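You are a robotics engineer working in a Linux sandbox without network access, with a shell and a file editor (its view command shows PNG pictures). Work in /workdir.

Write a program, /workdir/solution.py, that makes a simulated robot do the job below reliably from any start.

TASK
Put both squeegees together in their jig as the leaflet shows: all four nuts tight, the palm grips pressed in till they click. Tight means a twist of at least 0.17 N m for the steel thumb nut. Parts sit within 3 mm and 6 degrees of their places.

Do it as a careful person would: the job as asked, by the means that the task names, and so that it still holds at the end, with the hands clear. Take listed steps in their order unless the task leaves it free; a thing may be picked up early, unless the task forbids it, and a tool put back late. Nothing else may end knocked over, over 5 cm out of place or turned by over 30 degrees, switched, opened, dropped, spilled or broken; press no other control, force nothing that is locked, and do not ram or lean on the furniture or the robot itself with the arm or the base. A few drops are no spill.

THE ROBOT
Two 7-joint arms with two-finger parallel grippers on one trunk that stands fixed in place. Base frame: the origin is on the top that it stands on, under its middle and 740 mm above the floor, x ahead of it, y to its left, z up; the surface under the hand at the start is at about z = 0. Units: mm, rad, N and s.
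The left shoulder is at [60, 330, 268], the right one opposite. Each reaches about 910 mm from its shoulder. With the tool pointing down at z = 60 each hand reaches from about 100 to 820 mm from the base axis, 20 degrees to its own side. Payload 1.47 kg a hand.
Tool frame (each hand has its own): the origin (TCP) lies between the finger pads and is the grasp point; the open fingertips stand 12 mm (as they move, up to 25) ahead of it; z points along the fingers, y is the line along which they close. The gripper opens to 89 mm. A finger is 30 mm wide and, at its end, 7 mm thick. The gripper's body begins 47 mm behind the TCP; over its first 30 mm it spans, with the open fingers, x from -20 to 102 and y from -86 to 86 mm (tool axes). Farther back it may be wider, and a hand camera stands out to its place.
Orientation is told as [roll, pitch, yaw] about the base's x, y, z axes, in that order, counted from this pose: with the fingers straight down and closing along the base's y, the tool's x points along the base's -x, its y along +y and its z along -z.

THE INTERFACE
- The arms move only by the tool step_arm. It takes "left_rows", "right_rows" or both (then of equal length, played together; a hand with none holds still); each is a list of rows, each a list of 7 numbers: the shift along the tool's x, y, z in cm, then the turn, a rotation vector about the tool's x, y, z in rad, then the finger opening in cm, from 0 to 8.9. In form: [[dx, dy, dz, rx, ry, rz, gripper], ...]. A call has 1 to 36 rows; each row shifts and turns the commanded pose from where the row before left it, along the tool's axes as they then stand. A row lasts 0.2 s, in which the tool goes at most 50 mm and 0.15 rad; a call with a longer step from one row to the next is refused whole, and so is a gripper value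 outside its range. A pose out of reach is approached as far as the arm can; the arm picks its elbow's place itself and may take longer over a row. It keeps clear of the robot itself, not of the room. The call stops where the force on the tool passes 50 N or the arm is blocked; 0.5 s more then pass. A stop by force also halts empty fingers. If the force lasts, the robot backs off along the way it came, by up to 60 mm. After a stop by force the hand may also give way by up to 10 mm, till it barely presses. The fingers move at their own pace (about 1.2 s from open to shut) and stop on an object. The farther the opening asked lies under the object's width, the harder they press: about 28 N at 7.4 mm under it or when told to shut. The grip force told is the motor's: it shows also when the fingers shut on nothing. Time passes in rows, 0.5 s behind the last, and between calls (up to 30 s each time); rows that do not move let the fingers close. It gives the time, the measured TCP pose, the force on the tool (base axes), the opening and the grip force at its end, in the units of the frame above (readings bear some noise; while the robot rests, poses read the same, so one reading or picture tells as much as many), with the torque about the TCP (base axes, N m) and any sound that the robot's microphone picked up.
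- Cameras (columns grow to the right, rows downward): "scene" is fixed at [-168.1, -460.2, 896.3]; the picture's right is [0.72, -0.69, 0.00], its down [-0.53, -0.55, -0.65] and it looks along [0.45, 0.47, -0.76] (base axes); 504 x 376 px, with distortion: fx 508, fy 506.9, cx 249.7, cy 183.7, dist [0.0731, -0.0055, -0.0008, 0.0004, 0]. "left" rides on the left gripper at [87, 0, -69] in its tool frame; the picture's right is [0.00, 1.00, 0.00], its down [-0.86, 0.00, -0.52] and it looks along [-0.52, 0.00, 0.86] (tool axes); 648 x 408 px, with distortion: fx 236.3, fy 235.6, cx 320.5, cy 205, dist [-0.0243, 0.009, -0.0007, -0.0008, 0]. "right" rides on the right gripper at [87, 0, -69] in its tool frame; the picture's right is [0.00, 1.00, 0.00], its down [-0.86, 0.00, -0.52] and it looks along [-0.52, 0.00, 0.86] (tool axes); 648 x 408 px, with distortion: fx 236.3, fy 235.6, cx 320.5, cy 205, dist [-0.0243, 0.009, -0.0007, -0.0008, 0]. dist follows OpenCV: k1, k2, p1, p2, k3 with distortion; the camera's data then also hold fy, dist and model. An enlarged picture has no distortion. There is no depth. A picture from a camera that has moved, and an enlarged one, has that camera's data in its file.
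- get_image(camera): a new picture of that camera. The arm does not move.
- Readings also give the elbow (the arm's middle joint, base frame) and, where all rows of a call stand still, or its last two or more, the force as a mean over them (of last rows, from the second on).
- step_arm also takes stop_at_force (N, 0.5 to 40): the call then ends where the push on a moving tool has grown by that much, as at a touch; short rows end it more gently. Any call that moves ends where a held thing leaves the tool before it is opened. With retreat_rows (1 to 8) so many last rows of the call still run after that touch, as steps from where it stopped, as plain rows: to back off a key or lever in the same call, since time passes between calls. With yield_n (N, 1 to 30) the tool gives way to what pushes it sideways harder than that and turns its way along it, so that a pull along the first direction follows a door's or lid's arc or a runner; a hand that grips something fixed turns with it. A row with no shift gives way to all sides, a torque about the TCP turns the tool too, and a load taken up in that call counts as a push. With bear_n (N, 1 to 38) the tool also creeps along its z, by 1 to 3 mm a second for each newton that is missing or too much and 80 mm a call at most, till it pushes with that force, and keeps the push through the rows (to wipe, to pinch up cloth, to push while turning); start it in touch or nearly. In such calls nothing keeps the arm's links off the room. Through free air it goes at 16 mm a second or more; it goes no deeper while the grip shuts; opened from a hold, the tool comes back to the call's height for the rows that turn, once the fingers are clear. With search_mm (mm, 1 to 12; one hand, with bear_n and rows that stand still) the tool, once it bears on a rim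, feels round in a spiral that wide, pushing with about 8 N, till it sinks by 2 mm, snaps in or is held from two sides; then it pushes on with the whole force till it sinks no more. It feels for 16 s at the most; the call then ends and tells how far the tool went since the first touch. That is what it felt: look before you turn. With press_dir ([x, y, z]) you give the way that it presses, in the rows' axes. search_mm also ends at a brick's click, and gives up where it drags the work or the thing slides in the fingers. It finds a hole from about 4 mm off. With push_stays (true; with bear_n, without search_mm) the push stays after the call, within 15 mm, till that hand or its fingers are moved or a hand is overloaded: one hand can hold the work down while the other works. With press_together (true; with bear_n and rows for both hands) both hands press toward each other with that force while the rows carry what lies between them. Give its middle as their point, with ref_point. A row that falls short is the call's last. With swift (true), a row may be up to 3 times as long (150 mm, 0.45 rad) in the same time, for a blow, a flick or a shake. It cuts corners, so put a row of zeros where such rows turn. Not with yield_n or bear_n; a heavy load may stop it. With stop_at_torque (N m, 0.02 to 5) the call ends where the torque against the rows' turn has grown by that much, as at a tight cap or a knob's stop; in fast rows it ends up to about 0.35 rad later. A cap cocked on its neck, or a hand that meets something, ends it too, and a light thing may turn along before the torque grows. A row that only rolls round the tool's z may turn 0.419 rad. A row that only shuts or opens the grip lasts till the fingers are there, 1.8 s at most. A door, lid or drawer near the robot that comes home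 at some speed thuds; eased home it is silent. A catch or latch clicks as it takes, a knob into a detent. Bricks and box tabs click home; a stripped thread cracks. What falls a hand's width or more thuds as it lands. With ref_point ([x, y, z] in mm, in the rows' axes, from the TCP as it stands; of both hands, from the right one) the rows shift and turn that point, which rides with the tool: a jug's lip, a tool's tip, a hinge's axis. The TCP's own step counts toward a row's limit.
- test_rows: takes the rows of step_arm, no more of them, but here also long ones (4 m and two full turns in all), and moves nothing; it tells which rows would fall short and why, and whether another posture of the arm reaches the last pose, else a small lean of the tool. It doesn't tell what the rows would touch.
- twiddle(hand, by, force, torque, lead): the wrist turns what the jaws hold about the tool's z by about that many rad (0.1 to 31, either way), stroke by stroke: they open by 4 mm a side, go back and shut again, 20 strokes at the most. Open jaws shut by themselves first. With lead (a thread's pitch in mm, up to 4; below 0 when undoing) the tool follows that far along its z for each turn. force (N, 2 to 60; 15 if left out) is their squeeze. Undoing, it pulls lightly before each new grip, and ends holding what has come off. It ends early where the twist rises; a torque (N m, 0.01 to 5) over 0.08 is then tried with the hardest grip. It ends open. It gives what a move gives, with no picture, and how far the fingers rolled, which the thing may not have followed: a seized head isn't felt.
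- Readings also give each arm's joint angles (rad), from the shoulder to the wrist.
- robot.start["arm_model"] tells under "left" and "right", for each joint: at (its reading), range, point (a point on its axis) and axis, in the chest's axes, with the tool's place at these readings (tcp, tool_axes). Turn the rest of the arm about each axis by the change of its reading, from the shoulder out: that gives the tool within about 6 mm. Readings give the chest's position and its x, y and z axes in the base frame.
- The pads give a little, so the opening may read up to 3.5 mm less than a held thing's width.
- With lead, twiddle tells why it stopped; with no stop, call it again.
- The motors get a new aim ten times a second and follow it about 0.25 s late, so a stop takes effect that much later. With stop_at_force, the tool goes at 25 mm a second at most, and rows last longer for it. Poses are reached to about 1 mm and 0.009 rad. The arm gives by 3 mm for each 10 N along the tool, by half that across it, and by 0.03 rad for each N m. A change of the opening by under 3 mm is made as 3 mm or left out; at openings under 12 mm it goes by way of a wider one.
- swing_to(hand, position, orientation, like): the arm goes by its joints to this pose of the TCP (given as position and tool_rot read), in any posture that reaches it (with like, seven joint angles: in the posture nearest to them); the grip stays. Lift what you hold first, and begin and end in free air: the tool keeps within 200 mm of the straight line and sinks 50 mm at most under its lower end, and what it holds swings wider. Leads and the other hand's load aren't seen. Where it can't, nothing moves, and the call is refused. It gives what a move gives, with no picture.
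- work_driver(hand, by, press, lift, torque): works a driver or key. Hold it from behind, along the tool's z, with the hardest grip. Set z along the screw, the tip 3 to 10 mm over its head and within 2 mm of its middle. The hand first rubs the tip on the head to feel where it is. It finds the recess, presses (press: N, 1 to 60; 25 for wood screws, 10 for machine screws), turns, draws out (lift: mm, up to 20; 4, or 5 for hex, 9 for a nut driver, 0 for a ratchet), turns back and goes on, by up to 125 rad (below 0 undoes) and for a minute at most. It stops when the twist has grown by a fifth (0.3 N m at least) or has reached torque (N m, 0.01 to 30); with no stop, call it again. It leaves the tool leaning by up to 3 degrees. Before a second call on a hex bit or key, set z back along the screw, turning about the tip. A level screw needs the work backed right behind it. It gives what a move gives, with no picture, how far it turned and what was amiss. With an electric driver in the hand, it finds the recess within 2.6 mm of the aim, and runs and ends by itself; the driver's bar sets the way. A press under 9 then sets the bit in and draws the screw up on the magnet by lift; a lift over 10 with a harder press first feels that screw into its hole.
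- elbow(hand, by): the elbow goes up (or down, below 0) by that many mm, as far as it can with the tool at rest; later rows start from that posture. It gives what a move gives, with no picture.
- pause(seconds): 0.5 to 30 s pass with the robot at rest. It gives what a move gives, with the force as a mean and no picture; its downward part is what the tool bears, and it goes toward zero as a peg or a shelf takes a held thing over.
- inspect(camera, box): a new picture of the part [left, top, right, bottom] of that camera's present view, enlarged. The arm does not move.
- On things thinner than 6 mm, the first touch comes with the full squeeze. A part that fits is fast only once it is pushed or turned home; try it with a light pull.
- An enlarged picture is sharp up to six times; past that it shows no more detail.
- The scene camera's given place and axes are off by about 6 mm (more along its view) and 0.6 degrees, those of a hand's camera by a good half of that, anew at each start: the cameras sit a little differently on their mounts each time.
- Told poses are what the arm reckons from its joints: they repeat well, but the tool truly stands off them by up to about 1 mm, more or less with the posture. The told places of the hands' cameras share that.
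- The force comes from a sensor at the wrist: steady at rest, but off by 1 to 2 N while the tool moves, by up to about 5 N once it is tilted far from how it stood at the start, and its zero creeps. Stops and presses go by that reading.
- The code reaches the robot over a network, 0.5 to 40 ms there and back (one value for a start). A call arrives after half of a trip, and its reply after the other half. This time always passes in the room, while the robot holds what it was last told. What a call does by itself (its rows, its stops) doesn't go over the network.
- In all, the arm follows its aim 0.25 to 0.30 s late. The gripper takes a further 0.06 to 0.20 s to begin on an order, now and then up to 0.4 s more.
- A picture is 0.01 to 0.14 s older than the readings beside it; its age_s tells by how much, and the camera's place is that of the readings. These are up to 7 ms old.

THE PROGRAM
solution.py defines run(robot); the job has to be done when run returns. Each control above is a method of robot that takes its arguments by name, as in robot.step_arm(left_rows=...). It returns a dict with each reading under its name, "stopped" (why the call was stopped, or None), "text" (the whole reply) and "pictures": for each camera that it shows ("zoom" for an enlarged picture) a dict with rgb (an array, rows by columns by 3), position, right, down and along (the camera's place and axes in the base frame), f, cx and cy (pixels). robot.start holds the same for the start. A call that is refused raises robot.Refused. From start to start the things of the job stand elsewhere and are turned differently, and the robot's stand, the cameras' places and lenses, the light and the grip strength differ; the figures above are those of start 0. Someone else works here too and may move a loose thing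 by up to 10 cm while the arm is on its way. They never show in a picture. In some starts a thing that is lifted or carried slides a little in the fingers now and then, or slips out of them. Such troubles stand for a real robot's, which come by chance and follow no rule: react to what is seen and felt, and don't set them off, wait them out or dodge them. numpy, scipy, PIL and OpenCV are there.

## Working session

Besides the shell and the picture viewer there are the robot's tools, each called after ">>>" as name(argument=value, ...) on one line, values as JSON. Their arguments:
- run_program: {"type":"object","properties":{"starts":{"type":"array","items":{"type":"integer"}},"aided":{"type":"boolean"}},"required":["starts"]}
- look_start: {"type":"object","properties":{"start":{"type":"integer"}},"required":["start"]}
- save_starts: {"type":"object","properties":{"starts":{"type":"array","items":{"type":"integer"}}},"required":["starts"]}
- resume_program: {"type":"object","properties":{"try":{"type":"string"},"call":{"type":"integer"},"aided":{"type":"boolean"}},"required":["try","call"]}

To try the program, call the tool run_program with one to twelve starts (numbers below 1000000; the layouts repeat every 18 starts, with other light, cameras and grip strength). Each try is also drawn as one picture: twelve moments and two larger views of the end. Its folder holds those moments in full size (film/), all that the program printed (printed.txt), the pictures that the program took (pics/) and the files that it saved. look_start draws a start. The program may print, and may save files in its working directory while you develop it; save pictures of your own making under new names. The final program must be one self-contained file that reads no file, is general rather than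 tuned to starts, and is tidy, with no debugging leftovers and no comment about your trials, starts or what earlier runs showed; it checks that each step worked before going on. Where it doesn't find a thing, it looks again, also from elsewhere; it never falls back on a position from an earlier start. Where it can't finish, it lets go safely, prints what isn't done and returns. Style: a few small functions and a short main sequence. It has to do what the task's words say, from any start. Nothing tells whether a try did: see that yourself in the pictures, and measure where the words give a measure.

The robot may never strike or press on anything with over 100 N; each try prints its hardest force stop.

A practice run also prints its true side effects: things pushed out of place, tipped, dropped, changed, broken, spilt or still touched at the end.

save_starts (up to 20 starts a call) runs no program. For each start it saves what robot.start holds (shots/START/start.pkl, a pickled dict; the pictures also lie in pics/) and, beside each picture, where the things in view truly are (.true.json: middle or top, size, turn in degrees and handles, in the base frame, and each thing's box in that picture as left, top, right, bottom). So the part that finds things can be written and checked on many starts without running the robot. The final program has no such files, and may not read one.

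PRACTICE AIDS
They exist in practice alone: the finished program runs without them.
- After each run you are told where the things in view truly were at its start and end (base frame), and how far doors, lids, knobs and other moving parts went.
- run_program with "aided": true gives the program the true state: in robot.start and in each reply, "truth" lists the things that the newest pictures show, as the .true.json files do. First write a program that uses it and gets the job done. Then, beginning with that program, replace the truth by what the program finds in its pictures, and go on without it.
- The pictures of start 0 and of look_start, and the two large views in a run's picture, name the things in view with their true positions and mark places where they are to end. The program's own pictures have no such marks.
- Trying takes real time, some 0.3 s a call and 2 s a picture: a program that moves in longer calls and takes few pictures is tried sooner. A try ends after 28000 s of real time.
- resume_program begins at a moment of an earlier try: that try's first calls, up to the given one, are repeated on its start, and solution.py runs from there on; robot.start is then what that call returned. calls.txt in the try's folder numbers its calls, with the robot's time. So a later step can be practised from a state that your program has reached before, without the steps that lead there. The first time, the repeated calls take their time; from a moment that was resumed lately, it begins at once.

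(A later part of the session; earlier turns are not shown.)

```bash
cd /workdir && cat src/c_arm.py src/d_cell.py
```

```text
# ---------------------------------------------------------------- arms

WRIST = -247.0          # where the wrist bends, along the tool's z
TRAVEL_HEIGHT = 108.0   # of the TCP
FREE_HEIGHT = 72.0      # above which there are no parts
FOOT = 76.0             # the radius that a hand has to keep from each arm's first axis


class Trouble(Exception):
    """A step did not work out."""


def tip_reach(opening):
    """How far the fingertips stand ahead of the TCP."""
    return np.sqrt(55.0 ** 2 - (opening / 2 - 9) ** 2) - 29.8


def hand_balls(opening):
    """Balls (x, y, z, radius) that stand for the fingers, the hand, its camera and the wrist."""
    tip, half = tip_reach(opening), opening / 2
    finger = [(x, half + y, tip - z, 0) for x in (-15, -5, 5, 15) for y in (1, 7) for z in (0, 10)]
    finger += [(0, half + 6, tip - 32, 14), (0, half + 32, -48, 22)]
    hand = [(0, 0, -95, 56), (55, 0, -95, 26), (90, 0, -85, 26), (0, 0, -170, 45), (0, 0, WRIST, 124)]
    return np.array([*finger, *np.multiply(finger, [1, -1, 1, 1]), *hand])


class Arm:
    """One arm. aim is its commanded pose, tool the measured one, load the thing that it holds,
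    in the tool's frame, and hold the way in which it took that."""

    def __init__(self, robot, side):
        self.robot, self.side = robot, side
        self.sign = 1 if side == "left" else -1
        self.shoulder = np.array(robot.start["arm_model"][side]["point"][0][:2])
        self.clicked = False
        self.read(robot.start)
        self.aim, self.opening, self.load, self.hold = self.tool, 89.0, None, None
        self.lens = robot.start["pictures"][side]
        self.mount = inv(self.tool) @ camera_frame(self.lens)
        self.rest = tool_pose([220, self.sign * 600, 330], np.pi)

    def read(self, reply):
        axes = Rotation.from_euler("xyz", reply[f"{self.side}_tool_rot"]).as_matrix() @ FINGERS_DOWN
        self.tool = pose(reply[f"{self.side}_position"], axes)
        self.width = reply[f"{self.side}_width"]
        self.joints, self.elbow = reply[f"{self.side}_joint angles"], reply[f"{self.side}_elbow"]
        sounds = reply.get("text", "").partition("heard")[2].partition("\n")[0]
        self.clicked |= "snap" in sounds or "click" in sounds
        return reply

    def rows(self, poses, step, turn):
        """The rows that lead from the present aim through the poses."""
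        poses = path([self.aim, *poses], step, turn)
        steps = [inv(here) @ goal for here, goal in zip(poses, poses[1:])]
        return [np.r_[step[:3, 3] / 10, turn_of(step), self.opening / 10].tolist() for step in steps]

    def still(self, count=1):
        return [[0.0] * 6 + [self.opening / 10]] * count

    def send(self, rows, **options):
        """Plays the rows, and tells why they were stopped, if they were."""
        stopped = self.read(self.robot.step_arm(**{f"{self.side}_rows": rows}, **options))["stopped"]
        if self.load and not self.holds():
            self.aim = self.tool
            raise Trouble(f"the {self.load.kind.name} slipped out of the fingers")
        return stopped

    def holds(self):
        return (4 if self.hold.rough else self.hold.width - 4) < self.width < self.hold.width + 4 + 4 * self.hold.rough

    def move(self, *poses):
        """Goes through the poses in free air. Once at rest, the reading corrects the known aim."""
        rows = self.rows(poses, 45, 0.14) + self.still(3)
        for first in range(0, len(rows), 36):
            stopped = self.send(rows[first:first + 36])
            if stopped:
                self.aim = self.tool
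                raise Trouble(f"the {self.side} arm was stopped: {stopped}")
        miss = pose_change(poses[-1], self.tool)
        far_off = np.linalg.norm(miss[:3]) > 2 or np.linalg.norm(miss[3:]) > 0.015
        self.aim = nudged(poses[-1], miss * (1 if far_off else np.repeat([0.7, 0.5], 3)))

    def home_in(self, goal):
        """Goes to goal as exactly as the joints allow."""
        for _ in range(4):
            self.move(goal)
            miss = pose_change(goal, self.tool)
            if np.linalg.norm(miss[:2]) < 0.4 and abs(miss[5]) < 0.006:
                return
        if np.linalg.norm(miss[:3]) > 2.5:
            raise Trouble(f"the {self.side} arm falls short of its goal")

    def lower_to(self, height, step=2.0):
        """Goes straight down to this height, or till it touches. Tells whether it touched."""
        goal = at_height(self.aim, height)
        rows = self.rows([goal], max(step, (self.aim[2, 3] - height) / 32), 1)
        touched = bool(self.send(rows + self.still(2), stop_at_force=5))
        if not touched and self.tool[2, 3] > height + 3:
            self.aim = self.tool
            raise Trouble(f"the {self.side} arm does not get down far enough")
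        self.aim = at_height(goal, self.tool[2, 3]) if touched else goal
        return touched

    def ease_elbow(self):
        """Swings a sharply bent elbow aside, so that the hand can go down close to the shoulder, and raises
        it again afterwards, since the first joint would run out of range with it."""
        bend, swivel = self.joints[3], abs(self.joints[2])
        cramped = bend > 3.05 and self.elbow[2] > 420 and self.tool[2, 3] < TRAVEL_HEIGHT + 4
        if cramped or 2.3 < bend < 2.95 and swivel > 0.7:
            try:
                self.read(self.robot.elbow(hand=self.side, by=-90 if cramped else 100))
            except self.robot.Refused as refusal:
                print(f"The {self.side} elbow stays where it is: {refusal}")

    def raised(self, tool):
        """This pose, lifted till the hand and its load pass over all parts."""
        lowest = carry(tool, self.load.corners(25 * self.hold.rough))[:, 2].min() if self.load else np.inf
        return shifted(tool, UP * max(0, TRAVEL_HEIGHT - tool[2, 3], FREE_HEIGHT - lowest))

    def rise(self):
        """Lifts the hand over all parts: straight up or, where the robot itself is in the way, aslant."""
        home = unit(self.easy_pose(0)[:3, 3] - self.aim[:3, 3]) * [1, 1, 0]
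        for reach, turn in [(0, 0), *itertools.product((50, 100), (0, -0.8, 0.8, -1.6, 1.6))]:
            goal = self.raised(shifted(self.aim, reach * spin(UP * turn) @ home))
            if goal[2, 3] > self.aim[2, 3] + 3 and (reach == 0 or self.reaches([goal])):
                self.move(goal)

    def press(self, force, rows, **options):
        """Bears straight down through the rows."""
        self.send(rows, bear_n=force, press_dir=(-self.aim[2, :3]).tolist(), **options)
        self.aim = pose(self.tool[:3, 3], self.aim[:3, :3])

    def sweep(self, shift, bearing):
        """Goes sideways, bearing down or else till it meets resistance."""
        rows = self.rows([shifted(self.aim, shift)], 3.5, 1) + self.still(2)
        if bearing:
            return self.press(7, self.still(2) + rows)
        self.send(rows, stop_at_force=9)
        self.aim = self.tool
        self.move(shifted(self.aim, -2 * unit(shift)))

    def twist(self, by, torque):
        """Screws on what stands between the fingers. Returns the robot's report of why it stopped."""
        stopped = self.read(self.robot.twiddle(hand=self.side, by=by, lead=1.0, torque=torque))["stopped"]
        self.aim, self.opening = self.tool, self.width
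        return stopped or ""

    def grip(self, opening):
        if min(opening, 89) != self.opening:
            self.opening = float(min(opening, 89))
            self.send(self.still())

    def let_go(self, thing):
        """Opens the fingers, and notes where the thing that they held is left."""
        thing.frame, thing.score, self.load = self.tool @ self.load.frame, LEFT_THERE, None
        self.grip(self.hold.width + 7 + 10 * self.hold.rough)

    def yaw(self):
        return lean_and_yaw(self.aim[:3, :3] @ FINGERS_DOWN)[1]

    def bearing(self, point):
        x, y = point[:2] - self.shoulder
        return np.arctan2(y, x)

    def outward(self, tool):
        """The yaw at which the camera is on the far side of the hand, when it stands at this pose."""
        return self.bearing(carry(tool, [0, 0, -150])) + np.pi

    def wrist_turn(self, tool):
        """About the angle of the last joint at this pose."""
        return wrap(lean_and_yaw(tool[:3, :3] @ FINGERS_DOWN)[1] - self.outward(tool))

    def effort(self, tool):
        """How awkward this pose is for the arm: infinite where it is surely out of reach."""
        radius, apart = np.linalg.norm(carry(tool, [0, 0, WRIST])[:2] - self.shoulder * [[1, 1], [1, -1]], axis=1)
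        strain = ((radius - 410) / 210) ** 4 + (max(0, 250 - radius) / 30) ** 2 + (max(0, 240 - apart) / 15) ** 2
        return strain + (self.wrist_turn(tool) / 2) ** 2 if 165 < radius < 725 and apart > 145 else np.inf

    def around(self, bearing, radius, z):
        return np.r_[self.shoulder + radius * np.array([np.cos(bearing), np.sin(bearing)]), z]

    def easy_pose(self, bearing):
        """A pose at which all joints are far from their limits."""
        return tool_pose(self.around(bearing, 340, TRAVEL_HEIGHT), bearing + np.pi)

    def routes(self, start, goal):
        """Ways from start to goal that skirt the arm's own base and keep the wrist in its range:
        straight ones, round ones, and some that stay near the robot."""
        joint, turn = self.sign * self.joints[6], self.wrist_turn(goal)
        turns = [turn] + [turn - np.sign(turn) * 2 * np.pi] * int(abs(turn) > 2.4)
        ends = start[:3, 3], goal[:3, 3]
        bearings, radii = [self.bearing(at) for at in ends], [np.linalg.norm(at[:2] - self.shoulder) for at in ends]
        leans = [spin(-UP * bearing) @ lean_and_yaw(frame[:3, :3] @ FINGERS_DOWN)[0]
                 for frame, bearing in zip((start, goal), bearings)]
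        for style, turn in itertools.product(("straight", "round", "near"), turns):
            yaws = self.outward(start) + joint + wrap(self.wrist_turn(start) - joint), self.outward(goal) + turn
            count = int(max(np.linalg.norm(ends[1] - ends[0]) / 130, np.ptp(yaws) / 0.8, np.ptp(bearings) / 0.5)) + 1
            poses = []
            for share in np.arange(1, count) / count:
                mix = lambda a, b: a + (b - a) * share
                x, y, z = np.minimum(mix(*ends), [340 if style == "near" else np.inf, np.inf, np.inf])
                bearing = self.bearing(np.array([x, y]))
                radius = max(np.linalg.norm([x, y] - self.shoulder), min(260, mix(*radii) + 60))
                if style == "round":
                    bearing, radius = mix(*bearings), mix(*radii)
                axes = spin(spin(UP * bearing) @ mix(*leans)) @ spin(UP * mix(*yaws)) @ FINGERS_DOWN
                poses.append(pose(self.around(bearing, radius, z), axes))
            yield [start, *poses, goal]

    def reaches(self, poses):
        try:
            reply = self.robot.test_rows(**{f"{self.side}_rows": self.rows(poses, 1000, 1.5)})
        except self.robot.Refused:
            return False
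        return "fall short" not in reply["text"]

    def balls(self):
        """Balls that stand for the hand and what it holds, in the tool's frame."""
        if not self.load:
            return hand_balls(self.width)
        return np.vstack([hand_balls(self.width), np.c_[self.load.corners(), np.zeros(8)]])

    def stance(self, point, distance, turn, pitch):
        """The pose from which the camera sees the point at this distance, clear of the fingers."""
        tool = tool_pose([0, 0, 0], self.bearing(point) + np.pi + turn, pitch)
        sight = self.mount[:3, 3] + distance * np.array([-np.sin(0.3), 0, np.cos(0.3)])
        return shifted(tool, point - carry(tool, sight))

    def view(self, points=None):
        """An enlarged picture from the hand's camera that takes in these points."""
        whole = np.array(self.lens["rgb"].shape[1::-1])
        middle, share = whole * [0.5, 0.33], 0.33
        if points is not None:
            local = carry(inv(self.tool @ self.mount), points)
            pixels = local[:, :2] / np.maximum(local[:, 2:], 1) * self.lens["f"] + [self.lens["cx"], self.lens["cy"]]
            low, high = np.clip([pixels.min(0), pixels.max(0)], 0, whole)
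            middle, share = (low + high) / 2, max(((high - low) / whole).max() / 2, 1 / 12)
        middle = np.clip(middle, share * whole, (1 - share) * whole)
        box = np.rint([*(middle - share * whole), *(middle + share * whole)]).astype(int).tolist()
        picture = self.robot.inspect(camera=self.side, box=box)["pictures"]["zoom"]
        view = View(picture, self.tool @ self.mount, [(finger_shape(self.width), self.tool)])
        if self.load:
            self.watch_load(view)
            view.screens.append((self.load.kind.shape, self.tool @ self.load.frame))
        return view

    def watch_load(self, view):
        """Finds in the view how the load sits between the fingers, in which it may have slid."""
        shape, frame, axes = self.load.kind.shape, self.tool @ self.load.frame, self.tool[:3, :3]
        kept = fit(shape, frame, [view], 2, (2, 1.0, 0.5, 0.001, 0.004, 0.004), axes=axes)
        slid = fit(shape, frame, [view], 8, (6, 1.0, 4, 0.001, 0.15, 0.004), axes=axes)
        frame, self.load.score = slid if slid[1] > kept[1] + 0.05 else kept
        self.load.frame = inv(self.tool) @ frame


# ---------------------------------------------------------------- the two arms and what they know of the table

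def gap(balls, tool, things):
    """The least distance between the balls of a hand at this pose and the things."""
    middles = carry(tool, balls[:, :3])
    return min([(thing.kind.shape.distance(carry(inv(thing.frame), middles)) - balls[:, 3]).min()
                for thing in things], default=np.inf)


class Cell:
    def __init__(self, robot):
        self.arms = [Arm(robot, "left"), Arm(robot, "right")]
        self.busy = None       # the arm that is not at rest
        self.guesses = []      # where loose things seem to lie
        self.leaflet = []
        self.assembly = []     # the jig, then the parts that are in their places
        self.clearings = []    # where the rubbers lay: free room once they are taken
        self.bad_grasps = []   # poses of the tool that did not work out
        self.slid = []         # where things lay when they were slid, and how that was done
        self.surveys = 0

    def solids(self):
        return [thing.solid() for thing in self.assembly]

    def heard_click(self):
        """Whether there has been a click since this was last asked."""
        heard = any(arm.clicked for arm in self.arms)
        for arm in self.arms:
            arm.clicked = False
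        return heard

    def use(self, arm):
        """Sends the other arm out of the way."""
        if self.busy and self.busy is not arm:
            self.go(self.busy, self.busy.rest)
        self.busy = arm

    def way(self, arm, goal, then=()):
        """A clear way to goal, from which the poses in 'then' are in reach as well, or None."""
        self.use(arm)
        least = min(0, gap(arm.balls(), arm.aim, self.leaflet) - 1)
        for way in arm.routes(arm.raised(arm.aim), arm.raised(goal)):
            poses = [*way, goal, *then]
            if all(gap(arm.balls(), tool, self.leaflet) > least for tool in path(poses, 30, 0.2)) and arm.reaches(poses):
                return [*way, goal]
        return None

    def visit(self, arm, goal, then=()):
        """Goes to goal if there is a way. Tells whether there was."""
        way = arm.effort(goal) < np.inf and self.way(arm, goal, then)
        if way:
            arm.move(*way)
            arm.ease_elbow()
        return bool(way)

    def go(self, arm, goal):
        """Goes to goal, if need be by way of easier poses."""
        detours = [at_height(arm.aim, 220), arm.easy_pose(arm.bearing(arm.aim[:3, 3]) / 2),
                   arm.easy_pose(arm.bearing(goal[:3, 3]))]
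        if not (self.visit(arm, goal) or any(self.visit(arm, via) and self.visit(arm, goal) for via in detours)):
            raise Trouble(f"the {arm.side} arm finds no clear way")

    def get_ready(self):
        """Looks over the table, and measures how the hands' cameras sit on their mounts."""
        for arm in self.arms:
            arm.move(at_height(arm.aim, 340))
        for arm in self.arms:
            self.go(arm, arm.rest)
        waiting = self.arms
        while waiting:
            if self.surveys > 4:
                raise Trouble("the jig, the leaflet or the rubbers are not to be seen")
            self.survey()
            waiting = [arm for arm in waiting if not (self.leaflet and self.calibrate(arm))]
        self.survey()
        self.clearings = [guess.frame for guess in self.rubbers()]

    def survey(self):
        """Looks over the table, each time from other places, for where things seem to lie around the jig."""
        x, y = ((250, 0), (250, 0), (330, 70), (290, -70))[self.surveys % 4]
        self.surveys += 1
        views = [arm.view() for arm, side, pitch in itertools.product(self.arms, (570, 130), (0, 0.55))
                 if self.visit(arm, tool_pose([x, arm.sign * (side + y), 330], np.pi, pitch))]
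        found = search(views, KINDS, np.array([300, 0]), 900)
        for jig in (self.assembly + [thing for thing in found if thing.kind is JIG])[:1]:
            middle = jig.middle()
            self.guesses = [thing for thing in found
                            if -40 < thing.middle()[0] < 680 and abs(thing.middle()[1] - middle[1]) < 600
                            and all(np.linalg.norm(thing.middle()[:2] - arm.shoulder) > 70 for arm in self.arms)]
            self.leaflet = [Thing(LEAFLET, thing.frame @ LEAFLET_FACE)
                            for thing in search(views, [LEAFLET], middle + [250, 0, 0], 450, 0)
                            if thing.middle()[0] > middle[0] + 120 and abs(thing.middle()[1] - middle[1]) < 150
                            ][:1] or self.leaflet
        for thing in self.assembly:
            self.explain(thing)

    def explain(self, thing):
        """Forgets the guesses that were this thing, or a part of it."""
        self.guesses = [guess for guess in self.guesses if guess.kind.colour != thing.kind.colour
                        or not (thing.covers(guess) or guess.covers(thing))]

    def likeliest(self, kind):
        return sorted((guess for guess in self.guesses if guess.kind is kind), key=lambda guess: -guess.score)

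    def rubbers(self):
        return [guess for kind in RUBBERS.values() for guess in self.likeliest(kind)[:1]]

    def calibrate(self, arm):
        """Looks at a rubber from all round. Tells whether that gave the place of the arm's camera."""
        for guess in sorted(self.rubbers(), key=lambda thing: arm.effort(arm.stance(thing.middle(), 200, 0, 0))):
            stances = [arm.stance(guess.middle(), *how) for how in (
                (200, -2.3, 0), (230, -1.5, 0.45), (200, -0.4, -0.3), (260, 0.4, 0), (220, 1.5, 0.45), (220, 2.3, -0.3))]
            views = [arm.view(guess.corners(25)) for tool in stances if self.visit(arm, tool)]
            for rough in search_near(guess, views, 25)[:1] if len(views) > 3 else []:
                box = Shape().box(*rough.kind.shape.boxes[0])
                error, frame, score = calibrate(box, rough.frame, views, 30)
                if abs(frame[2, 3] - ON_STICKS) < 3.5:
                    rest, _, score = calibrate(box, at_height(frame, ON_STICKS), views, 0.001)
                    error = error @ rest
                if score > 0.37:
                    arm.mount = arm.mount @ error
                    return True
        return False

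    def look(self, thing, doubt):
        """Two views, from either side, of a thing and of doubt (mm) around it."""
        aside = spin(UP * heading(thing.frame)) @ [30, 40, 0]
        distance = max(190, 1.15 * np.hypot(*thing.kind.size[:2]), 2.5 * doubt)
        stances = [(arm, arm.stance(thing.middle(), distance, turn, pitch), -4 * pitch + 0.5 * (arm is not self.busy))
                   for arm in self.arms for turn in (0, -0.8, 0.8, -1.6, 1.6) for pitch in (0, -0.3, -0.55)]
        for arm, tool, _ in sorted(stances, key=lambda stance: stance[0].effort(stance[1]) + stance[2]):
            sides = [arm.raised(shifted(tool, k * (50 * tool[:3, 1] if thing.kind in (NUT, JIG) else aside))) for k in (-1, 1)]
            if self.visit(arm, sides[0], sides[1:]):
                first = arm.view(thing.corners(doubt + 5))
                arm.move(sides[1])
                return [first, arm.view(thing.corners(doubt + 5))]
        return []

    def examine(self, guess, others, fallen):
        views = self.look(guess, 22)
        thing = recognise(guess, views, 22, others, fallen) if views else None
        ribs = thing and thing.kind is NUT and any(grip.covers(thing) and grip.score > 0.75
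                                                   for grip in self.likeliest(PALM_GRIP))
        return None if ribs else thing

    def locate(self, guess, others, fallen):
        """The thing that was guessed at, where it seemed to lie or some way from there, or None."""
        thing = self.examine(guess, others, fallen)
        views = self.look(guess, 130) if thing is None and guess.score > 0.7 else []
        near = [rough for rough in search_near(guess, views, 130)
                if not any(part.covers(rough) for part in self.assembly[1:] if part.kind.colour == rough.kind.colour)][:2]
        if views and fallen and guess.score >= HANDLED:
            best = max(recognise_by_edges(guess, views, 108, others, fallen), key=lambda rough: rough.score)
            near.insert(0, Thing(best.kind, best.frame, HANDLED))
        return thing or next(filter(None, (self.examine(rough, others, fallen) for rough in near)), None)

    def find(self, kind, places=()):
        """A loose thing of this kind, seen from close by. If none shows on the table, the places are tried too."""
        for attempt in range(5):
            try:
                if attempt:
                    self.survey()
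                    self.guesses += [Thing(kind, frame, LEFT_THERE) for frame in places if attempt == 2]
                for guess in [guess for guess in self.likeliest(kind)[:5] if guess.score > 0.6 - 0.1 * attempt]:
                    fallen = kind is not JIG and (guess.score >= HANDLED or attempt > 2)
                    thing = self.locate(guess, self.solids(), fallen)
                    guess.score = min(guess.score, 0.71)
                    if thing:
                        self.guesses.remove(guess)
                        self.explain(thing)
                        return thing
            except Trouble as trouble:
                print(f"{trouble}: looking again")
        raise Trouble(f"no {kind.name} is to be seen")

    def correct(self, base, views, screens=()):
        """Takes the exact pose of the jig or a holder from the views. Tells whether they show it."""
        others = [*screens, *(thing.solid() for thing in self.assembly if thing is not base)]
        fits = [fit(base.kind.shape, base.frame, views, reach, lying_play(0.5, 0.001), others)
                for reach in (1.5, 4) if views]
        frame, score = max(fits, key=lambda found: found[1], default=(None, 0))
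        if score > base.kind.clear - 0.05:
            base.frame = frame
        return frame is base.frame

    def follow_jig(self):
        """Looks for the jig again and, if it was moved, moves what is known of its parts along."""
        jig = self.assembly[0]
        found = self.locate(Thing(JIG, jig.frame, LEFT_THERE), self.solids()[1:], False)
        if found and np.abs(found.corners() - jig.corners())[:, :2].max() > 7:
            change = flat([*found.frame[:2, 3], jig.frame[2, 3]], lean_and_yaw(found.frame)[1]) @ inv(jig.frame)
            for thing in self.assembly:
                thing.frame = change @ thing.frame
```

```bash
cd /workdir && cat src/f_main.py; cat t_log.py t_drop.py t_opt.py mk.sh
```

```text
# ---------------------------------------------------------------- moving parts

TIGHT = 0.26    # N m, with a margin over what is asked
TRIES = 12      # for each part


class Seat:
    """Where a part belongs, in the frame of the thing that takes it. It first meets that thing at entry
    (mm above its place), and is surely caught by it below caught. finish makes it fast."""

    def __init__(self, kind, base, at, entry, caught, finish=None):
        self.kind, self.base, self.at = kind, base, at
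        self.entry, self.caught, self.finish = entry, caught, finish
        self.part, self.done = None, False
        self.jammed = False     # whether its part is to be taken out again, not pressed once more

    def frame(self):
        return self.base.frame @ pose(self.at)

    def has(self, thing, height, slant):
        """Whether the thing lies in this seat, no higher than height above its place and no more aslant."""
        off = min((pose_change(self.frame(), frame) for frame in equals(self.kind, thing.frame)),
                  key=lambda change: abs(change[5]))
        askew = self.kind is not NUT and abs(off[5]) > 0.07
        return np.linalg.norm(off[:2]) < 2.7 and -3 < off[2] < height and slant_of(thing.frame) < slant and not askew


def approach(cell, thing, move):
    """Brings the open fingers over the thing and takes a last look at where it lies. Returns the grasp."""
    arm, kind = move.arm, thing.kind
    cell.go(arm, shifted(move.pick.tool, UP * 45))
    arm.grip(move.opening)
    view = arm.view(thing.corners(12))
    frame, score = fit(kind.shape, move.pick.frame, [view], 4, lying_play(0.3, 0.002), cell.solids())
    if score < 0.5:
        raise Trouble(f"the {kind.name} is no longer where it was")
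    thing.frame = pose(frame[:3, 3], move.pick.frame[:3, :3]) if kind is NUT and stands(frame) else frame
    return thing.frame @ move.hold.tool


def pick(cell, arm, thing, hold, grasp):
    """Takes hold of the thing and lifts it."""
    kind = thing.kind
    cell.bad_grasps.append(grasp)
    arm.home_in(shifted(grasp, UP * 40))
    if arm.lower_to(grasp[2, 3], step=3):
        if arm.tool[2, 3] > grasp[2, 3] + min(5.5, kind.size[2] / 3):
            raise Trouble(f"something is in the way of the fingers at the {kind.name}")
        arm.move(shifted(arm.aim, UP * 1.2))
    arm.hold = hold
    arm.grip(0)
    if not arm.holds():
        arm.grip(max(arm.width, hold.width) + 7)
        raise Trouble(f"the fingers missed the {kind.name}")
    cell.bad_grasps.pop()
    arm.load = Thing(kind, inv(arm.tool) @ thing.frame)
    arm.rise()


def set_down(cell, arm, thing, frame):
    """Puts the load down gently at this pose."""
    put = frame @ inv(arm.load.frame)
    cell.go(arm, shifted(put, UP * 25))
    arm.lower_to(put[2, 3] - 20)
    arm.let_go(thing)
    arm.rise()


def sight_seat(cell, arm, seat, turn):
    """Looks past the load at its seat, from beside it, and corrects where both are thought to be."""
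    base, views = seat.base, []
    over = arm.raised(seat.frame() @ turn @ inv(arm.load.frame))
    for side in (-55, 55, -25, 25, 0):
        if len(views) < 2 and cell.visit(arm, arm.raised(over @ pose([-25, side, 0]))):
            views.append(arm.view(np.vstack([base.corners(5), carry(arm.tool, arm.load.corners(8))])))
    if not cell.correct(base, views):
        raise Trouble(f"the {base.kind.name} is not where it was")


def insert(cell, arm, thing, seat, goal):
    """Lowers the load into its seat till that has caught it, and lets go. What does not go into
    a shallow seat is at last left on its rim, where it lies level for a new grasp."""
    turn, load = inv(seat.frame()) @ goal, arm.load
    for twist, enough in ((0, seat.caught), (0.008, seat.caught), (-0.008, seat.caught + 5 * (seat.entry < 6))):
        put = lambda: seat.frame() @ turn @ flat([0, 0, 0], twist) @ inv(load.frame)
        sight_seat(cell, arm, seat, turn)
        cell.go(arm, shifted(put(), UP * (seat.entry + 20)))
        arm.view(carry(arm.tool, load.corners(8)))
        arm.home_in(shifted(put(), UP * (seat.entry + 8)))
        arm.lower_to(put()[2, 3] - 3)
        if arm.tool[2, 3] > put()[2, 3] + seat.caught - 1:
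            arm.press(10, arm.still(5), search_mm=4)
        if arm.tool[2, 3] < put()[2, 3] + enough:
            arm.move(shifted(arm.aim, UP * 0.5))
            return arm.let_go(thing)
        arm.rise()
    raise Trouble(f"the {seat.kind.name} does not go into its place")


def push(cell, arm, seat, point, force):
    """Bears on a point of the part's top with shut fingers. Returns how high the part then is over its place."""
    arm.rise()
    arm.grip(0)
    tool = tool_pose(carry(seat.frame(), [*point, seat.kind.size[2] + tip_reach(0)]), arm.yaw())
    cell.go(arm, shifted(tool, UP * (seat.entry + 12)))
    if arm.lower_to(tool[2, 3] - 3):
        arm.press(force, arm.still(10))
    height = arm.tool[2, 3] - tool[2, 3]
    arm.rise()
    return height


def push_down(cell, arm, seat):
    """Pushes a rubber or a strip down its studs."""
    return any(abs(push(cell, arm, seat, (x, STUD_Y - seat.at[1]), 10)) < 2.5 for x in (0, -18, 18))


def press_till_click(cell, arm, seat):
    """Presses a palm grip in, till it is down and has clicked."""
    return any(abs(push(cell, arm, seat, (x, 0), 38)) < 5 and cell.heard_click() for x in (0, -12, 12))


def tighten(cell, arm, seat):
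    """Screws the nut down, with the hand upright over the stud, till the twist has twice risen to TIGHT."""
    arm.home_in(pads_at(seat.part.frame[:3, 3] + UP * NUT.hold[1], NUT.hold[2], arm.yaw(), 0))
    stops = 0
    for _ in range(9):
        stopped = arm.twist(3 if stops else 31, TIGHT)
        stops = stops + 1 if "rose to the torque" in stopped else 0
        if stops == 2 or "hold nothing" in stopped:
            break
    return stops == 2


def seen_in_place(cell, seat):
    """Whether the pictures show the seat's part in its place. If so, its pose is taken from them."""
    kind, place = seat.kind, seat.frame()
    views = cell.look(Thing(kind, place), 12)
    frame, score = fit(kind.shape, place, views, 4, lying_play(3, 0.03), cell.solids()) if views else (place, 0)
    seen = Thing(kind, levelled(kind, frame), score)
    if score < 0.5 or not seat.has(seen, 2.7, 0.04):
        return False
    seat.part = seen
    return True


def hover(cell, thing):
    """Brings open fingers over a part that lies in its seat already."""
    tools = [tool_pose(thing.middle() + UP * 55, heading(thing.frame) + turn) for turn in (0, np.pi)]
    for arm, tool in sorted(itertools.product(cell.arms, tools), key=lambda way: way[0].effort(way[1])):
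        if cell.visit(arm, tool):
            return arm.grip(thing.kind.hold[2] + FINGER_ROOM)
    raise Trouble(f"no arm reaches the {thing.kind.name}")


def slide_free(cell, thing):
    """Slides a thing that the fingers don't get round into the open."""
    for slide in slides(cell, thing)[:40]:
        _, arm, tool, shift, on_top = slide
        if cell.visit(arm, shifted(tool, UP * 30), [tool, shifted(tool, shift)]):
            cell.slid.append((thing.middle(), slide))
            arm.grip(0)
            if arm.lower_to(tool[2, 3] - 10 * on_top) == on_top:
                arm.sweep(shift + 4 * unit(shift), on_top)
                thing.frame = shifted(thing.frame, (arm.tool - tool)[:3, 3] * [0.7, 0.7, 0])
            thing.score = LEFT_THERE
            return arm.rise()
    raise Trouble(f"no arm can take the {thing.kind.name} to its place")


def fetch(cell, thing, move):
    """Moves the thing into a seat, or to where it can be grasped better. Returns the seat, if any."""
    arm, grasp = move.arm, approach(cell, thing, move)
    pick(cell, arm, thing, move.hold, grasp)
    put = next((put for put in move.puts if cell.way(arm, put.tool)), None)
    if put is None:
        cell.bad_grasps.append(grasp)
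        raise Trouble(f"the {arm.side} arm finds no way with the {thing.kind.name}")
    if put.seat:
        insert(cell, arm, thing, put.seat, put.frame)
    else:
        set_down(cell, arm, thing, put.frame)
    return put.seat


def seat_of(cell, thing, seats):
    """The seat that has caught the thing already, or None."""
    for seat in seats:
        if np.linalg.norm((thing.frame - seat.frame())[:2, 3]) < 10:
            cell.correct(seat.base, cell.look(seat.base, 5), [thing.solid()])
            return seat if seat.has(thing, seat.caught + 0.5, 0.2) else None
    return None


def make_fast(cell, thing, seat):
    """Pushes, screws or presses home the thing that the seat has caught, and checks it."""
    arm, seat.part = cell.busy, thing
    seat.jammed = not (seat.kind.small or seat.jammed)
    fast = seat.finish is None or seat.finish(cell, arm, seat)
    arm.rise()
    seat.done = fast and (seat.kind is PALM_GRIP or seen_in_place(cell, seat))
    if not seat.done:
        raise Trouble(f"the {seat.kind.name} is not fast in its place")
    cell.assembly.append(seat.part)


def bring(cell, thing, seats):
    """Takes the thing a step further: into a seat, where it is made fast, or to a handier place."""
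    seat = seat_of(cell, thing, seats)
    stays = seat and (not seat.jammed or seat.has(thing, 2.7, 0.04))
    move = None if stays else plan(cell, thing, seats)
    if move:
        seat = fetch(cell, thing, move)
    elif seat:
        hover(cell, thing)
    else:
        slide_free(cell, thing)
    if seat:
        make_fast(cell, thing, seat)


def tried(step, *arguments):
    """Takes the step, and tells whether it worked out."""
    try:
        step(*arguments)
    except Trouble as trouble:
        print(f"Trouble: {trouble}")
        return False
    return True


def recover(cell, thing):
    """After a mishap: puts the thing back if it is still held, or else notes where it left the hand."""
    arm, kind = cell.busy, thing.kind
    held = arm.load and arm.holds()
    if held and tried(arm.rise):
        tried(set_down, cell, arm, thing, thing.frame)
    if arm.load:
        if arm.holds():
            tried(arm.lower_to, 0, 3)
        arm.let_go(thing)
        frames = [flat([*thing.frame[:2, 3], z], heading(thing.frame)) for z in range(8, 60, 3)]
        thing.frame = min(frames, key=lambda frame: sunk(Thing(kind, frame), cell.solids()))
    arm.rise()
    if held:
        cell.follow_jig()


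def fill(cell, *seats):
    """Puts a part into each of these seats, which are all of one kind."""
    kind, tries, places = seats[0].kind, 0, []
    while seats:
        if tries == TRIES:
            raise Trouble(f"the {kind.name} could not be fitted")
        thing = cell.find(kind, places + [seat.frame() for seat in seats])
        if not tried(bring, cell, thing, seats):
            tried(recover, cell, thing)
        if any(seat.done for seat in seats):
            seats, tries, places = [seat for seat in seats if not seat.done], 0, []
            continue
        tries, places = tries + 1, [thing.frame]
        if tries % 4 == 0 and thing.score != LEFT_THERE:
            cell.guesses = []
        else:
            cell.guesses.append(Thing(kind, thing.frame, max(thing.score, HANDLED)))


# ---------------------------------------------------------------- the job

def assemble(cell):
    cell.get_ready()
    jig = cell.find(JIG)
    cell.assembly.append(jig)
    pockets = {size: Seat(HOLDERS[size], jig, (0, POCKET_Y[size], JIG_TOP), 5, 3.5) for size in ("long", "short")}
    for pocket in pockets.values():
        fill(cell, pocket)
    holders = {size: pocket.part for size, pocket in pockets.items()}
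    for size, holder in holders.items():
        fill(cell, Seat(RUBBERS[size], holder, (0, STUD_Y - 9, LIP), 27, 22, push_down))
    for size, holder in holders.items():
        fill(cell, Seat(STRIPS[size], holder, (0, STUD_Y, LIP + 9), 18, 13, push_down))
    fill(cell, *[Seat(NUT, holder, (x, STUD_Y, LIP + 17), 10, 8.7, tighten)
                 for size, holder in holders.items() for x in stud_xs(LENGTHS[size])])
    cell.heard_click()
    fill(cell, *[Seat(PALM_GRIP, holder, (0, SOCKET_Y, BLOCK), 4, 3.3, press_till_click) for holder in holders.values()])


def not_done(cell):
    """The parts that are not in their places yet."""
    wanted = [*HOLDERS.values(), *RUBBERS.values(), *STRIPS.values(), *[NUT] * 4, *[PALM_GRIP] * 2]
    for part in cell.assembly[1:]:
        wanted.remove(part.kind)
    return ", ".join(kind.name for kind in wanted)


def run(robot):
    cell = Cell(robot)
    try:
        assemble(cell)
        print("Both squeegees are put together.")
    except Trouble as trouble:
        print(f"Stopped, since {trouble}. Not fitted: {not_done(cell)}.")
    tried(cell.use, None)

import pickle, time, traceback
np.set_printoptions(precision=1,suppress=True,linewidth=200)
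LOG=[None]; SPY=[None]; CELL_=[None]; SEATS=[]; RESUME=None; SAVE_ALL=False
def log(*a):
    if LOG[0] is None: LOG[0]=open('log.txt','w')
    print(f'[{SPY[0].n} {SPY[0].t:.0f}s]',*a,file=LOG[0],flush=True)
def show(T):
    l,y=lean_and_yaw(T[:3,:3]); return f"{T[:3,3]} y{np.degrees(y):.1f}"+(f" lean{np.degrees(l[:2])}" if np.abs(l).max()>0.003 else '')+(' INV' if T[2,2]<-0.9 else '')
def showtool(T): return show(T@pose(axes=FINGERS_DOWN))
def delta(T): return f"{T[:3,3]}r{np.degrees(turn_of(T))}"
def overlay(view,items):
    im=view.rgb[:,:,::-1].copy()
    for shape,frame in items:
        p,t,w=shape.seen_from(carry(inv(frame),view.camera[:3,3])); p=carry(frame,p)
        ok=np.ones(len(p),bool) if any(s is shape for s,_ in view.screens) else view.shows(p)
        for u,v in view.project(p[ok]): cv2.circle(im,(int(u*16),int(v*16)),12,(0,0,255),-1,cv2.LINE_AA,4)
    return im
def save(views,items,name):
    if views: cv2.imwrite(f'o{SPY[0].n:04d}_{name.replace(" ","_")}.jpg',np.hstack([overlay(v,items)[:400,:640] for v in views[:2]]))
class Spy:
    def __init__(s,robot): s.r=robot; s.start=robot.start; s.Refused=robot.Refused; s.truth=[]; s.n=0; s.t=0; s.counts=defaultdict(int); s.real=defaultdict(float)
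    def __getattr__(s,name):
        def call(**k):
            s.n+=1; s.counts[name]+=1; t0=time.time(); r=getattr(s.r,name)(**k); s.real[name]+=time.time()-t0; s.t=r.get('t',s.t); s.last=r
            if r.get('pictures'): s.truth=r.get('truth',[])
            extra=' / '.join(l[:170] for l in r['text'].split('\n') if not l.startswith(('left_','right_','chest','t:','truth')) and 'joints allow' not in l)
            if name=='elbow': log('     ~ elbow',k,r[k['hand']+'_joint angles'][:4],r[k['hand']+'_elbow'])
            elif name=='twiddle' or 'bear_n' in k or (r.get('stopped') and 'stop_at_force' not in k) or 'heard' in r['text'] or 'short' in r['text'] and name=='step_arm':
                log('     ~',name,{a:b for a,b in k.items() if 'rows' not in a and a not in('press_dir','hand','lead','torque')},'|',extra.replace('; the commanded pose is now the measured one','').replace('tool went since the first touch','went').replace('it sank and bears again, or is held from two sides','SANK').replace('the twist at the wrist rose to the torque asked for','TORQUE'))
            return r
        return call
def truth(thing):
    w=thing.kind.name.split(); T=[t for t in SPY[0].truth if all(x in t['name'] for x in w)]
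    if not T: return ''
    t=min(T,key=lambda t:np.linalg.norm(thing.middle()-t['centre']))
    return f"| true d{thing.middle()-t['centre']} y{t['yaw']} tilt{t['tilt']}"
def patch(owner,name):
    def deco(f):
        old=getattr(owner,name) if owner else globals()[name]; new=lambda *a,**k:f(old,*a,**k)
        setattr(owner,name,new) if owner else globals().__setitem__(name,new)
    return deco
LOOKS=[[]]; VIEWS={}
@patch(Arm,'view')
def _(old,arm,*a):
    v=old(arm,*a); LOOKS[0]=LOOKS[0][-1:]+[v]
    VIEWS[SPY[0].n]=dict(side=arm.side,tool=arm.tool,mount=arm.mount,width=arm.width,load=arm.load and (ALL.index(arm.load.kind),arm.load.frame)); pickle.dump(VIEWS,open('views.pkl','wb')); return v
@patch(None,'calibrate')
def _(old,shape,frame,views,doubt):
    e,f,s=old(shape,frame,views,doubt); log('calib',len(views),delta(e),show(f),round(s,2)); return e,f,s
@patch(Cell,'survey')
def _(old,cell):
    old(cell); log('survey',[show(l.frame) for l in cell.leaflet],'; '.join(f"{k.name[:8]} "+' '.join(f"{g.score:.2f}" for g in cell.likeliest(k)[:5 if k is NUT else 3 if k is PALM_GRIP else 2]) for k in KINDS))
@patch(Cell,'examine')
def _(old,cell,guess,others,fallen):
    t=old(cell,guess,others,fallen)
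    log('examine',guess.kind.name,guess.middle().round(),round(guess.score,2),cell.busy.side,'->',t and f"{show(t.frame)} sc {t.score:.2f} {truth(t)}")
    if t is None or SAVE_ALL or guess.score>1.5: save(LOOKS[0],[(t or guess).solid()],'examine')
    return t
@patch(None,'plan')
def _(old,cell,thing,seats):
    n=SPY[0].n; m=old(cell,thing,seats)
    if m is None: log(' plan None calls',SPY[0].n-n); return m
    log(' plan',m.arm.side,f'open {m.opening:.0f}'+' ROUGH'*m.hold.rough,f'cost {m.hold.cost:.1f}+{m.pick.cost:.1f}+{m.puts[0].cost:.1f}','from',showtool(m.pick.tool),'to',showtool(m.puts[0].tool),'seat' if m.puts[0].seat else 'ASIDE','calls',SPY[0].n-n); return m
@patch(None,'approach')
def _(old,cell,thing,move):
    try: g=old(cell,thing,move)
    except Trouble: save(LOOKS[0][-1:],[thing.solid()],'pick'); log('  last look',round(LASTFIT[0],2)); raise
    log('  last look',delta(inv(move.pick.frame)@thing.frame),'sc',round(LASTFIT[0],2)); return g
@patch(None,'pick')
def _(old,cell,arm,thing,hold,grasp):
    old(cell,arm,thing,hold,grasp); log('  picked: w',arm.width,'hold off',delta(arm.load.frame@inv(thing.frame)@grasp))
@patch(Arm,'watch_load')
def _(old,arm,view):
    f=arm.load.frame; old(arm,view); d=pose_change(f,arm.load.frame); odd=np.abs(d[:3]).max()>1.5 or np.abs(d[3:]).max()>0.015 or arm.load.score<0.55
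    if odd or np.abs(d[:3]).max()>0.45: log('   in hand',d[:3],np.degrees(d[3:]),round(arm.load.score,2),'SLID' if odd else '')
    if odd or SAVE_ALL: save([view],[(arm.load.kind.shape,arm.tool@arm.load.frame)],'held')
@patch(None,'sight_seat')
def _(old,cell,arm,seat,turn):
    f=seat.base.frame; CUR[0]=(seat,turn)
    try: old(cell,arm,seat,turn)
    except Trouble: log('  sight failed',round(LASTFIT[0],2)); save(LOOKS[0],[seat.base.solid()],'sight'); raise
    log('  sight',delta(inv(f)@seat.base.frame),'sc',round(LASTFIT[0],2),'load sc',round(arm.load.score,2))
    if SAVE_ALL: save(LOOKS[0],[seat.base.solid()],'sight')
@patch(None,'seat_of')
def _(old,cell,thing,seats):
    f=[s.base.frame for s in seats]; r=old(cell,thing,seats)
    for s,g in zip(seats,f):
        if s.base.frame is not g: log('  base corrected',delta(inv(g)@s.base.frame),'part',delta(inv(s.frame())@thing.frame),r is s)
    return r
LASTFIT=[0,None]; CUR=[None]
@patch(None,'fit')
def _(old,*a,**k):
    r=old(*a,**k); LASTFIT[:]=r[::-1]; return r
def rel(arm):
    if arm.load and CUR[0] and CUR[0][0].kind is arm.load.kind: return 'part vs seat '+delta(inv(CUR[0][0].frame()@CUR[0][1])@arm.tool@arm.load.frame)
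    return f'z {arm.tool[2,3]:.1f}'
@patch(Arm,'lower_to')
def _(old,arm,height,*a,**k):
    t=old(arm,height,*a,**k)
    if t or arm.load: log('   lowered',t,f'over goal {arm.tool[2,3]-height:.1f}',rel(arm))
    return t
@patch(Arm,'press')
def _(old,arm,*a,**k):
    z=arm.tool[:3,3]; t=old(arm,*a,**k); log('   pressed',f'by {arm.tool[:3,3]-z}',rel(arm)); return t
@patch(Arm,'sweep')
def _(old,arm,shift,bearing):
    z=arm.tool[:3,3]; old(arm,shift,bearing); log('   swept',showtool(arm.tool),'top' if bearing else 'behind',shift,'went',arm.tool[:3,3]-z)
@patch(Arm,'twist')
def _(old,arm,*a,**k):
    p=arm.tool[:3,3]; t=old(arm,*a,**k); log('   twisted',arm.tool[:3,3]-p,arm.tool[:3,3]); return t
@patch(None,'push')
def _(old,cell,arm,seat,point,force):
    ok=old(cell,arm,seat,point,force); log('   push',round(ok,1),'clicks',[a.clicked for a in cell.arms]); return ok
@patch(None,'seen_in_place')
def _(old,cell,seat):
    ok=old(cell,seat); p=Thing(seat.kind,LASTFIT[1],LASTFIT[0]); log('  check',ok,delta(inv(seat.frame())@p.frame),f'sc {p.score:.2f}',truth(p))
    if not ok or SAVE_ALL: save(LOOKS[0],[p.solid()],'check')
    return ok
def print(*a,**k):
    import builtins
    if 'file' in k: return builtins.print(*a,**k)
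    t=str(a[0])
    if t.startswith('Trouble: '): log('TROUBLE',t[9:],'at',showtool(CELL_[0].busy.tool) if CELL_[0].busy else '')
    else: log('PRINT',t)
    if VERBOSE[0] or t.startswith(('Stopped','Both')): builtins.print(t[:110])
VERBOSE=[False]
ALL=KINDS+[LEAFLET]
pack=lambda things:[(ALL.index(t.kind),t.frame,t.score) for t in things]
unpack=lambda rows:[Thing(ALL[k],f,s) for k,f,s in rows]
@patch(Cell,'find')
def _(old,cell,kind,places=()):
    if RESUME and kind is JIG and cell.assembly: return cell.assembly.pop(0)
    pickle.dump(dict(guesses=pack(cell.guesses),leaflet=pack(cell.leaflet),assembly=pack(cell.assembly),surveys=cell.surveys,busy=cell.arms.index(cell.busy),clearings=cell.clearings,
        arms=[{k:getattr(a,k) for k in('aim','opening','mount')} for a in cell.arms],done=[s.done and cell.assembly.index(s.part) for s in SEATS]),open(f'state{SPY[0].n:04d}.pkl','wb'))
    log('FIND',kind.name); return old(cell,kind,places)
@patch(Seat,'__init__')
def _(old,seat,*a,**k):
    old(seat,*a,**k); SEATS.append(seat)
    if RESUME and len(SEATS)<=len(STATE['done']) and STATE['done'][len(SEATS)-1]: seat.part=STATE['things'][STATE['done'][len(SEATS)-1]]; seat.done=True
    if RESUME and len(SEATS)==1: CELL_[0].assembly=list(STATE['things'])
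@patch(None,'fill')
def _(old,cell,*seats):
    if not all(s.done for s in seats): old(cell,*seats)
@patch(Cell,'get_ready')
def _(old,cell):
    CELL_[0]=cell
    if not RESUME: return old(cell)
    STATE['things']=unpack(STATE['assembly']); cell.assembly=list(STATE['things']); cell.guesses=unpack([(k,f,HANDLED if s==0.99 else s) for k,f,s in STATE['guesses']]); cell.leaflet=unpack(STATE['leaflet']); cell.surveys=STATE['surveys']; cell.busy=cell.arms[STATE['busy']]; c=STATE['clearings']; cell.clearings=c if np.shape(c[0])==(4,4) else [flat((a+b)/2,np.arctan2(*(b-a)[1::-1])) for a,b in zip(c[::2],c[1::2])]
    for a,d in zip(cell.arms,STATE['arms']): a.__dict__.update(d)
STATE={}
@patch(None,'run')
def _(old,robot):
    t0=time.time(); spy=SPY[0]=Spy(robot)
    if RESUME:
        folder=f'/workdir/runs/{RESUME[0]}'; STATE.update(pickle.load(open(f'{folder}/state{RESUME[1]:04d}.pkl','rb'))); spy.n=RESUME[1]
        spy.start={**pickle.load(open(f'{folder}/first.pkl','rb')),**{k:v for k,v in robot.start.items() if k not in('pictures','truth')}}
    pickle.dump(dict(spy.start),open('first.pkl','wb'))
    try: old(spy)
    finally: log('END',dict(spy.counts),{k:round(v) for k,v in spy.real.items()},f'real {time.time()-t0:.0f}s cpu {time.process_time():.0f}')
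import os
DROP=dict(p=0.7,kinds=None,left=None,seen=defaultdict(int),skip_tight=True); RNG=np.random.default_rng(sum(map(ord,os.getcwd()))*7919+int(time.time()))
@patch(None,'pick')
def _(old,cell,arm,thing,hold,grasp):
    k=thing.kind; done=sum(p.kind is k for p in cell.assembly); direct=not hold.rough and np.allclose(hold.rest,np.eye(4)); DROP['seen'][k.name,done]+=direct
    p=DROP['p'].get(k.name.split()[-1],0) if isinstance(DROP['p'],dict) else DROP['p']
    DROP['left']=int(RNG.integers(3,42)) if direct and DROP['seen'][k.name,done]<=DROP.get('n',1) and RNG.random()<p else None
    old(cell,arm,thing,hold,grasp)
@patch(Arm,'send')
def _(old,arm,rows,**o):
    if arm.load and DROP['left'] is not None and arm.opening==0 and not o:
        if DROP['left']<len(rows):
            n=DROP['left']; DROP['left']=None; w=arm.hold.width
            rows=[list(r) for r in (rows+arm.still(2))[:n+3]]
            for r in rows[n:]: r[6]=min(8.9,(w+7)/10)
            arm.read(arm.robot.step_arm(**{f'{arm.side}_rows':rows})); log('DROPPED',arm.load.kind.name,'row',n,'at',showtool(arm.tool))
            return old(arm,arm.still())
        DROP['left']-=len(rows)
    return old(arm,rows,**o)
@patch(None,'tighten')
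def _(old,cell,arm,seat): return True if DROP['skip_tight'] else old(cell,arm,seat)
@patch(None,'seen_in_place')
def _(old,cell,seat): return True if seat.kind is NUT and DROP['skip_tight'] else old(cell,seat)
FAILED=[]; TRIES=12
@patch(None,'fill')
def _(old,cell,*seats):
    seats=[s for s in seats if not any(s.base is b and (k in HOLDERS.values() or s.kind is not PALM_GRIP) for b,k in FAILED)]
    try:
        if seats: old(cell,*seats)
    except Trouble as t:
        log('FAILED',t); print('Stopped: '+str(t))
        for s in seats:
            if s.kind in HOLDERS.values(): s.part=Thing(s.kind,s.frame()); FAILED.append((s.part,s.kind))
            elif not s.kind.small: FAILED.append((s.base,s.kind))
def not_done(cell): return ''
@patch(None,'recover')
def _(old,cell,thing):
    old(cell,thing)
    if thing.score==LEFT_THERE:
        cell.look(thing,100); w=thing.kind.name.split(); T=[t for t in SPY[0].truth if all(x in t['name'] for x in w)]
        t=min(T,key=lambda t:np.linalg.norm(thing.middle()[:2]-t['centre'][:2]),default=None)
        log('LANDED',thing.kind.name,'left at',thing.middle().round(),'true',t and {k:t[k] for k in('centre','size','yaw','tilt','foot_top_z')})
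        if t:
            save(cell.look(Thing(thing.kind,flat([*t['centre'][:2],t['centre'][2]-thing.kind.size[2]/2],np.radians(t['yaw']))),22),[],'landed'); log('LANDEDVIEW',thing.kind.name,t['centre'],t['yaw'],t['tilt'])
DROP['p']={'holder':0.25,'rubber':0.5,'strip':0.5,'nut':0.45,'grip':0.6}; DROP['n']=1
#!/bin/sh
cd /workdir && cat src/a_geom.py src/b_vision.py src/b_models.py src/b_search.py src/c_arm.py src/d_cell.py src/e_plan.py src/f_main.py "$@" > solution.py && python -c "import solution"
```

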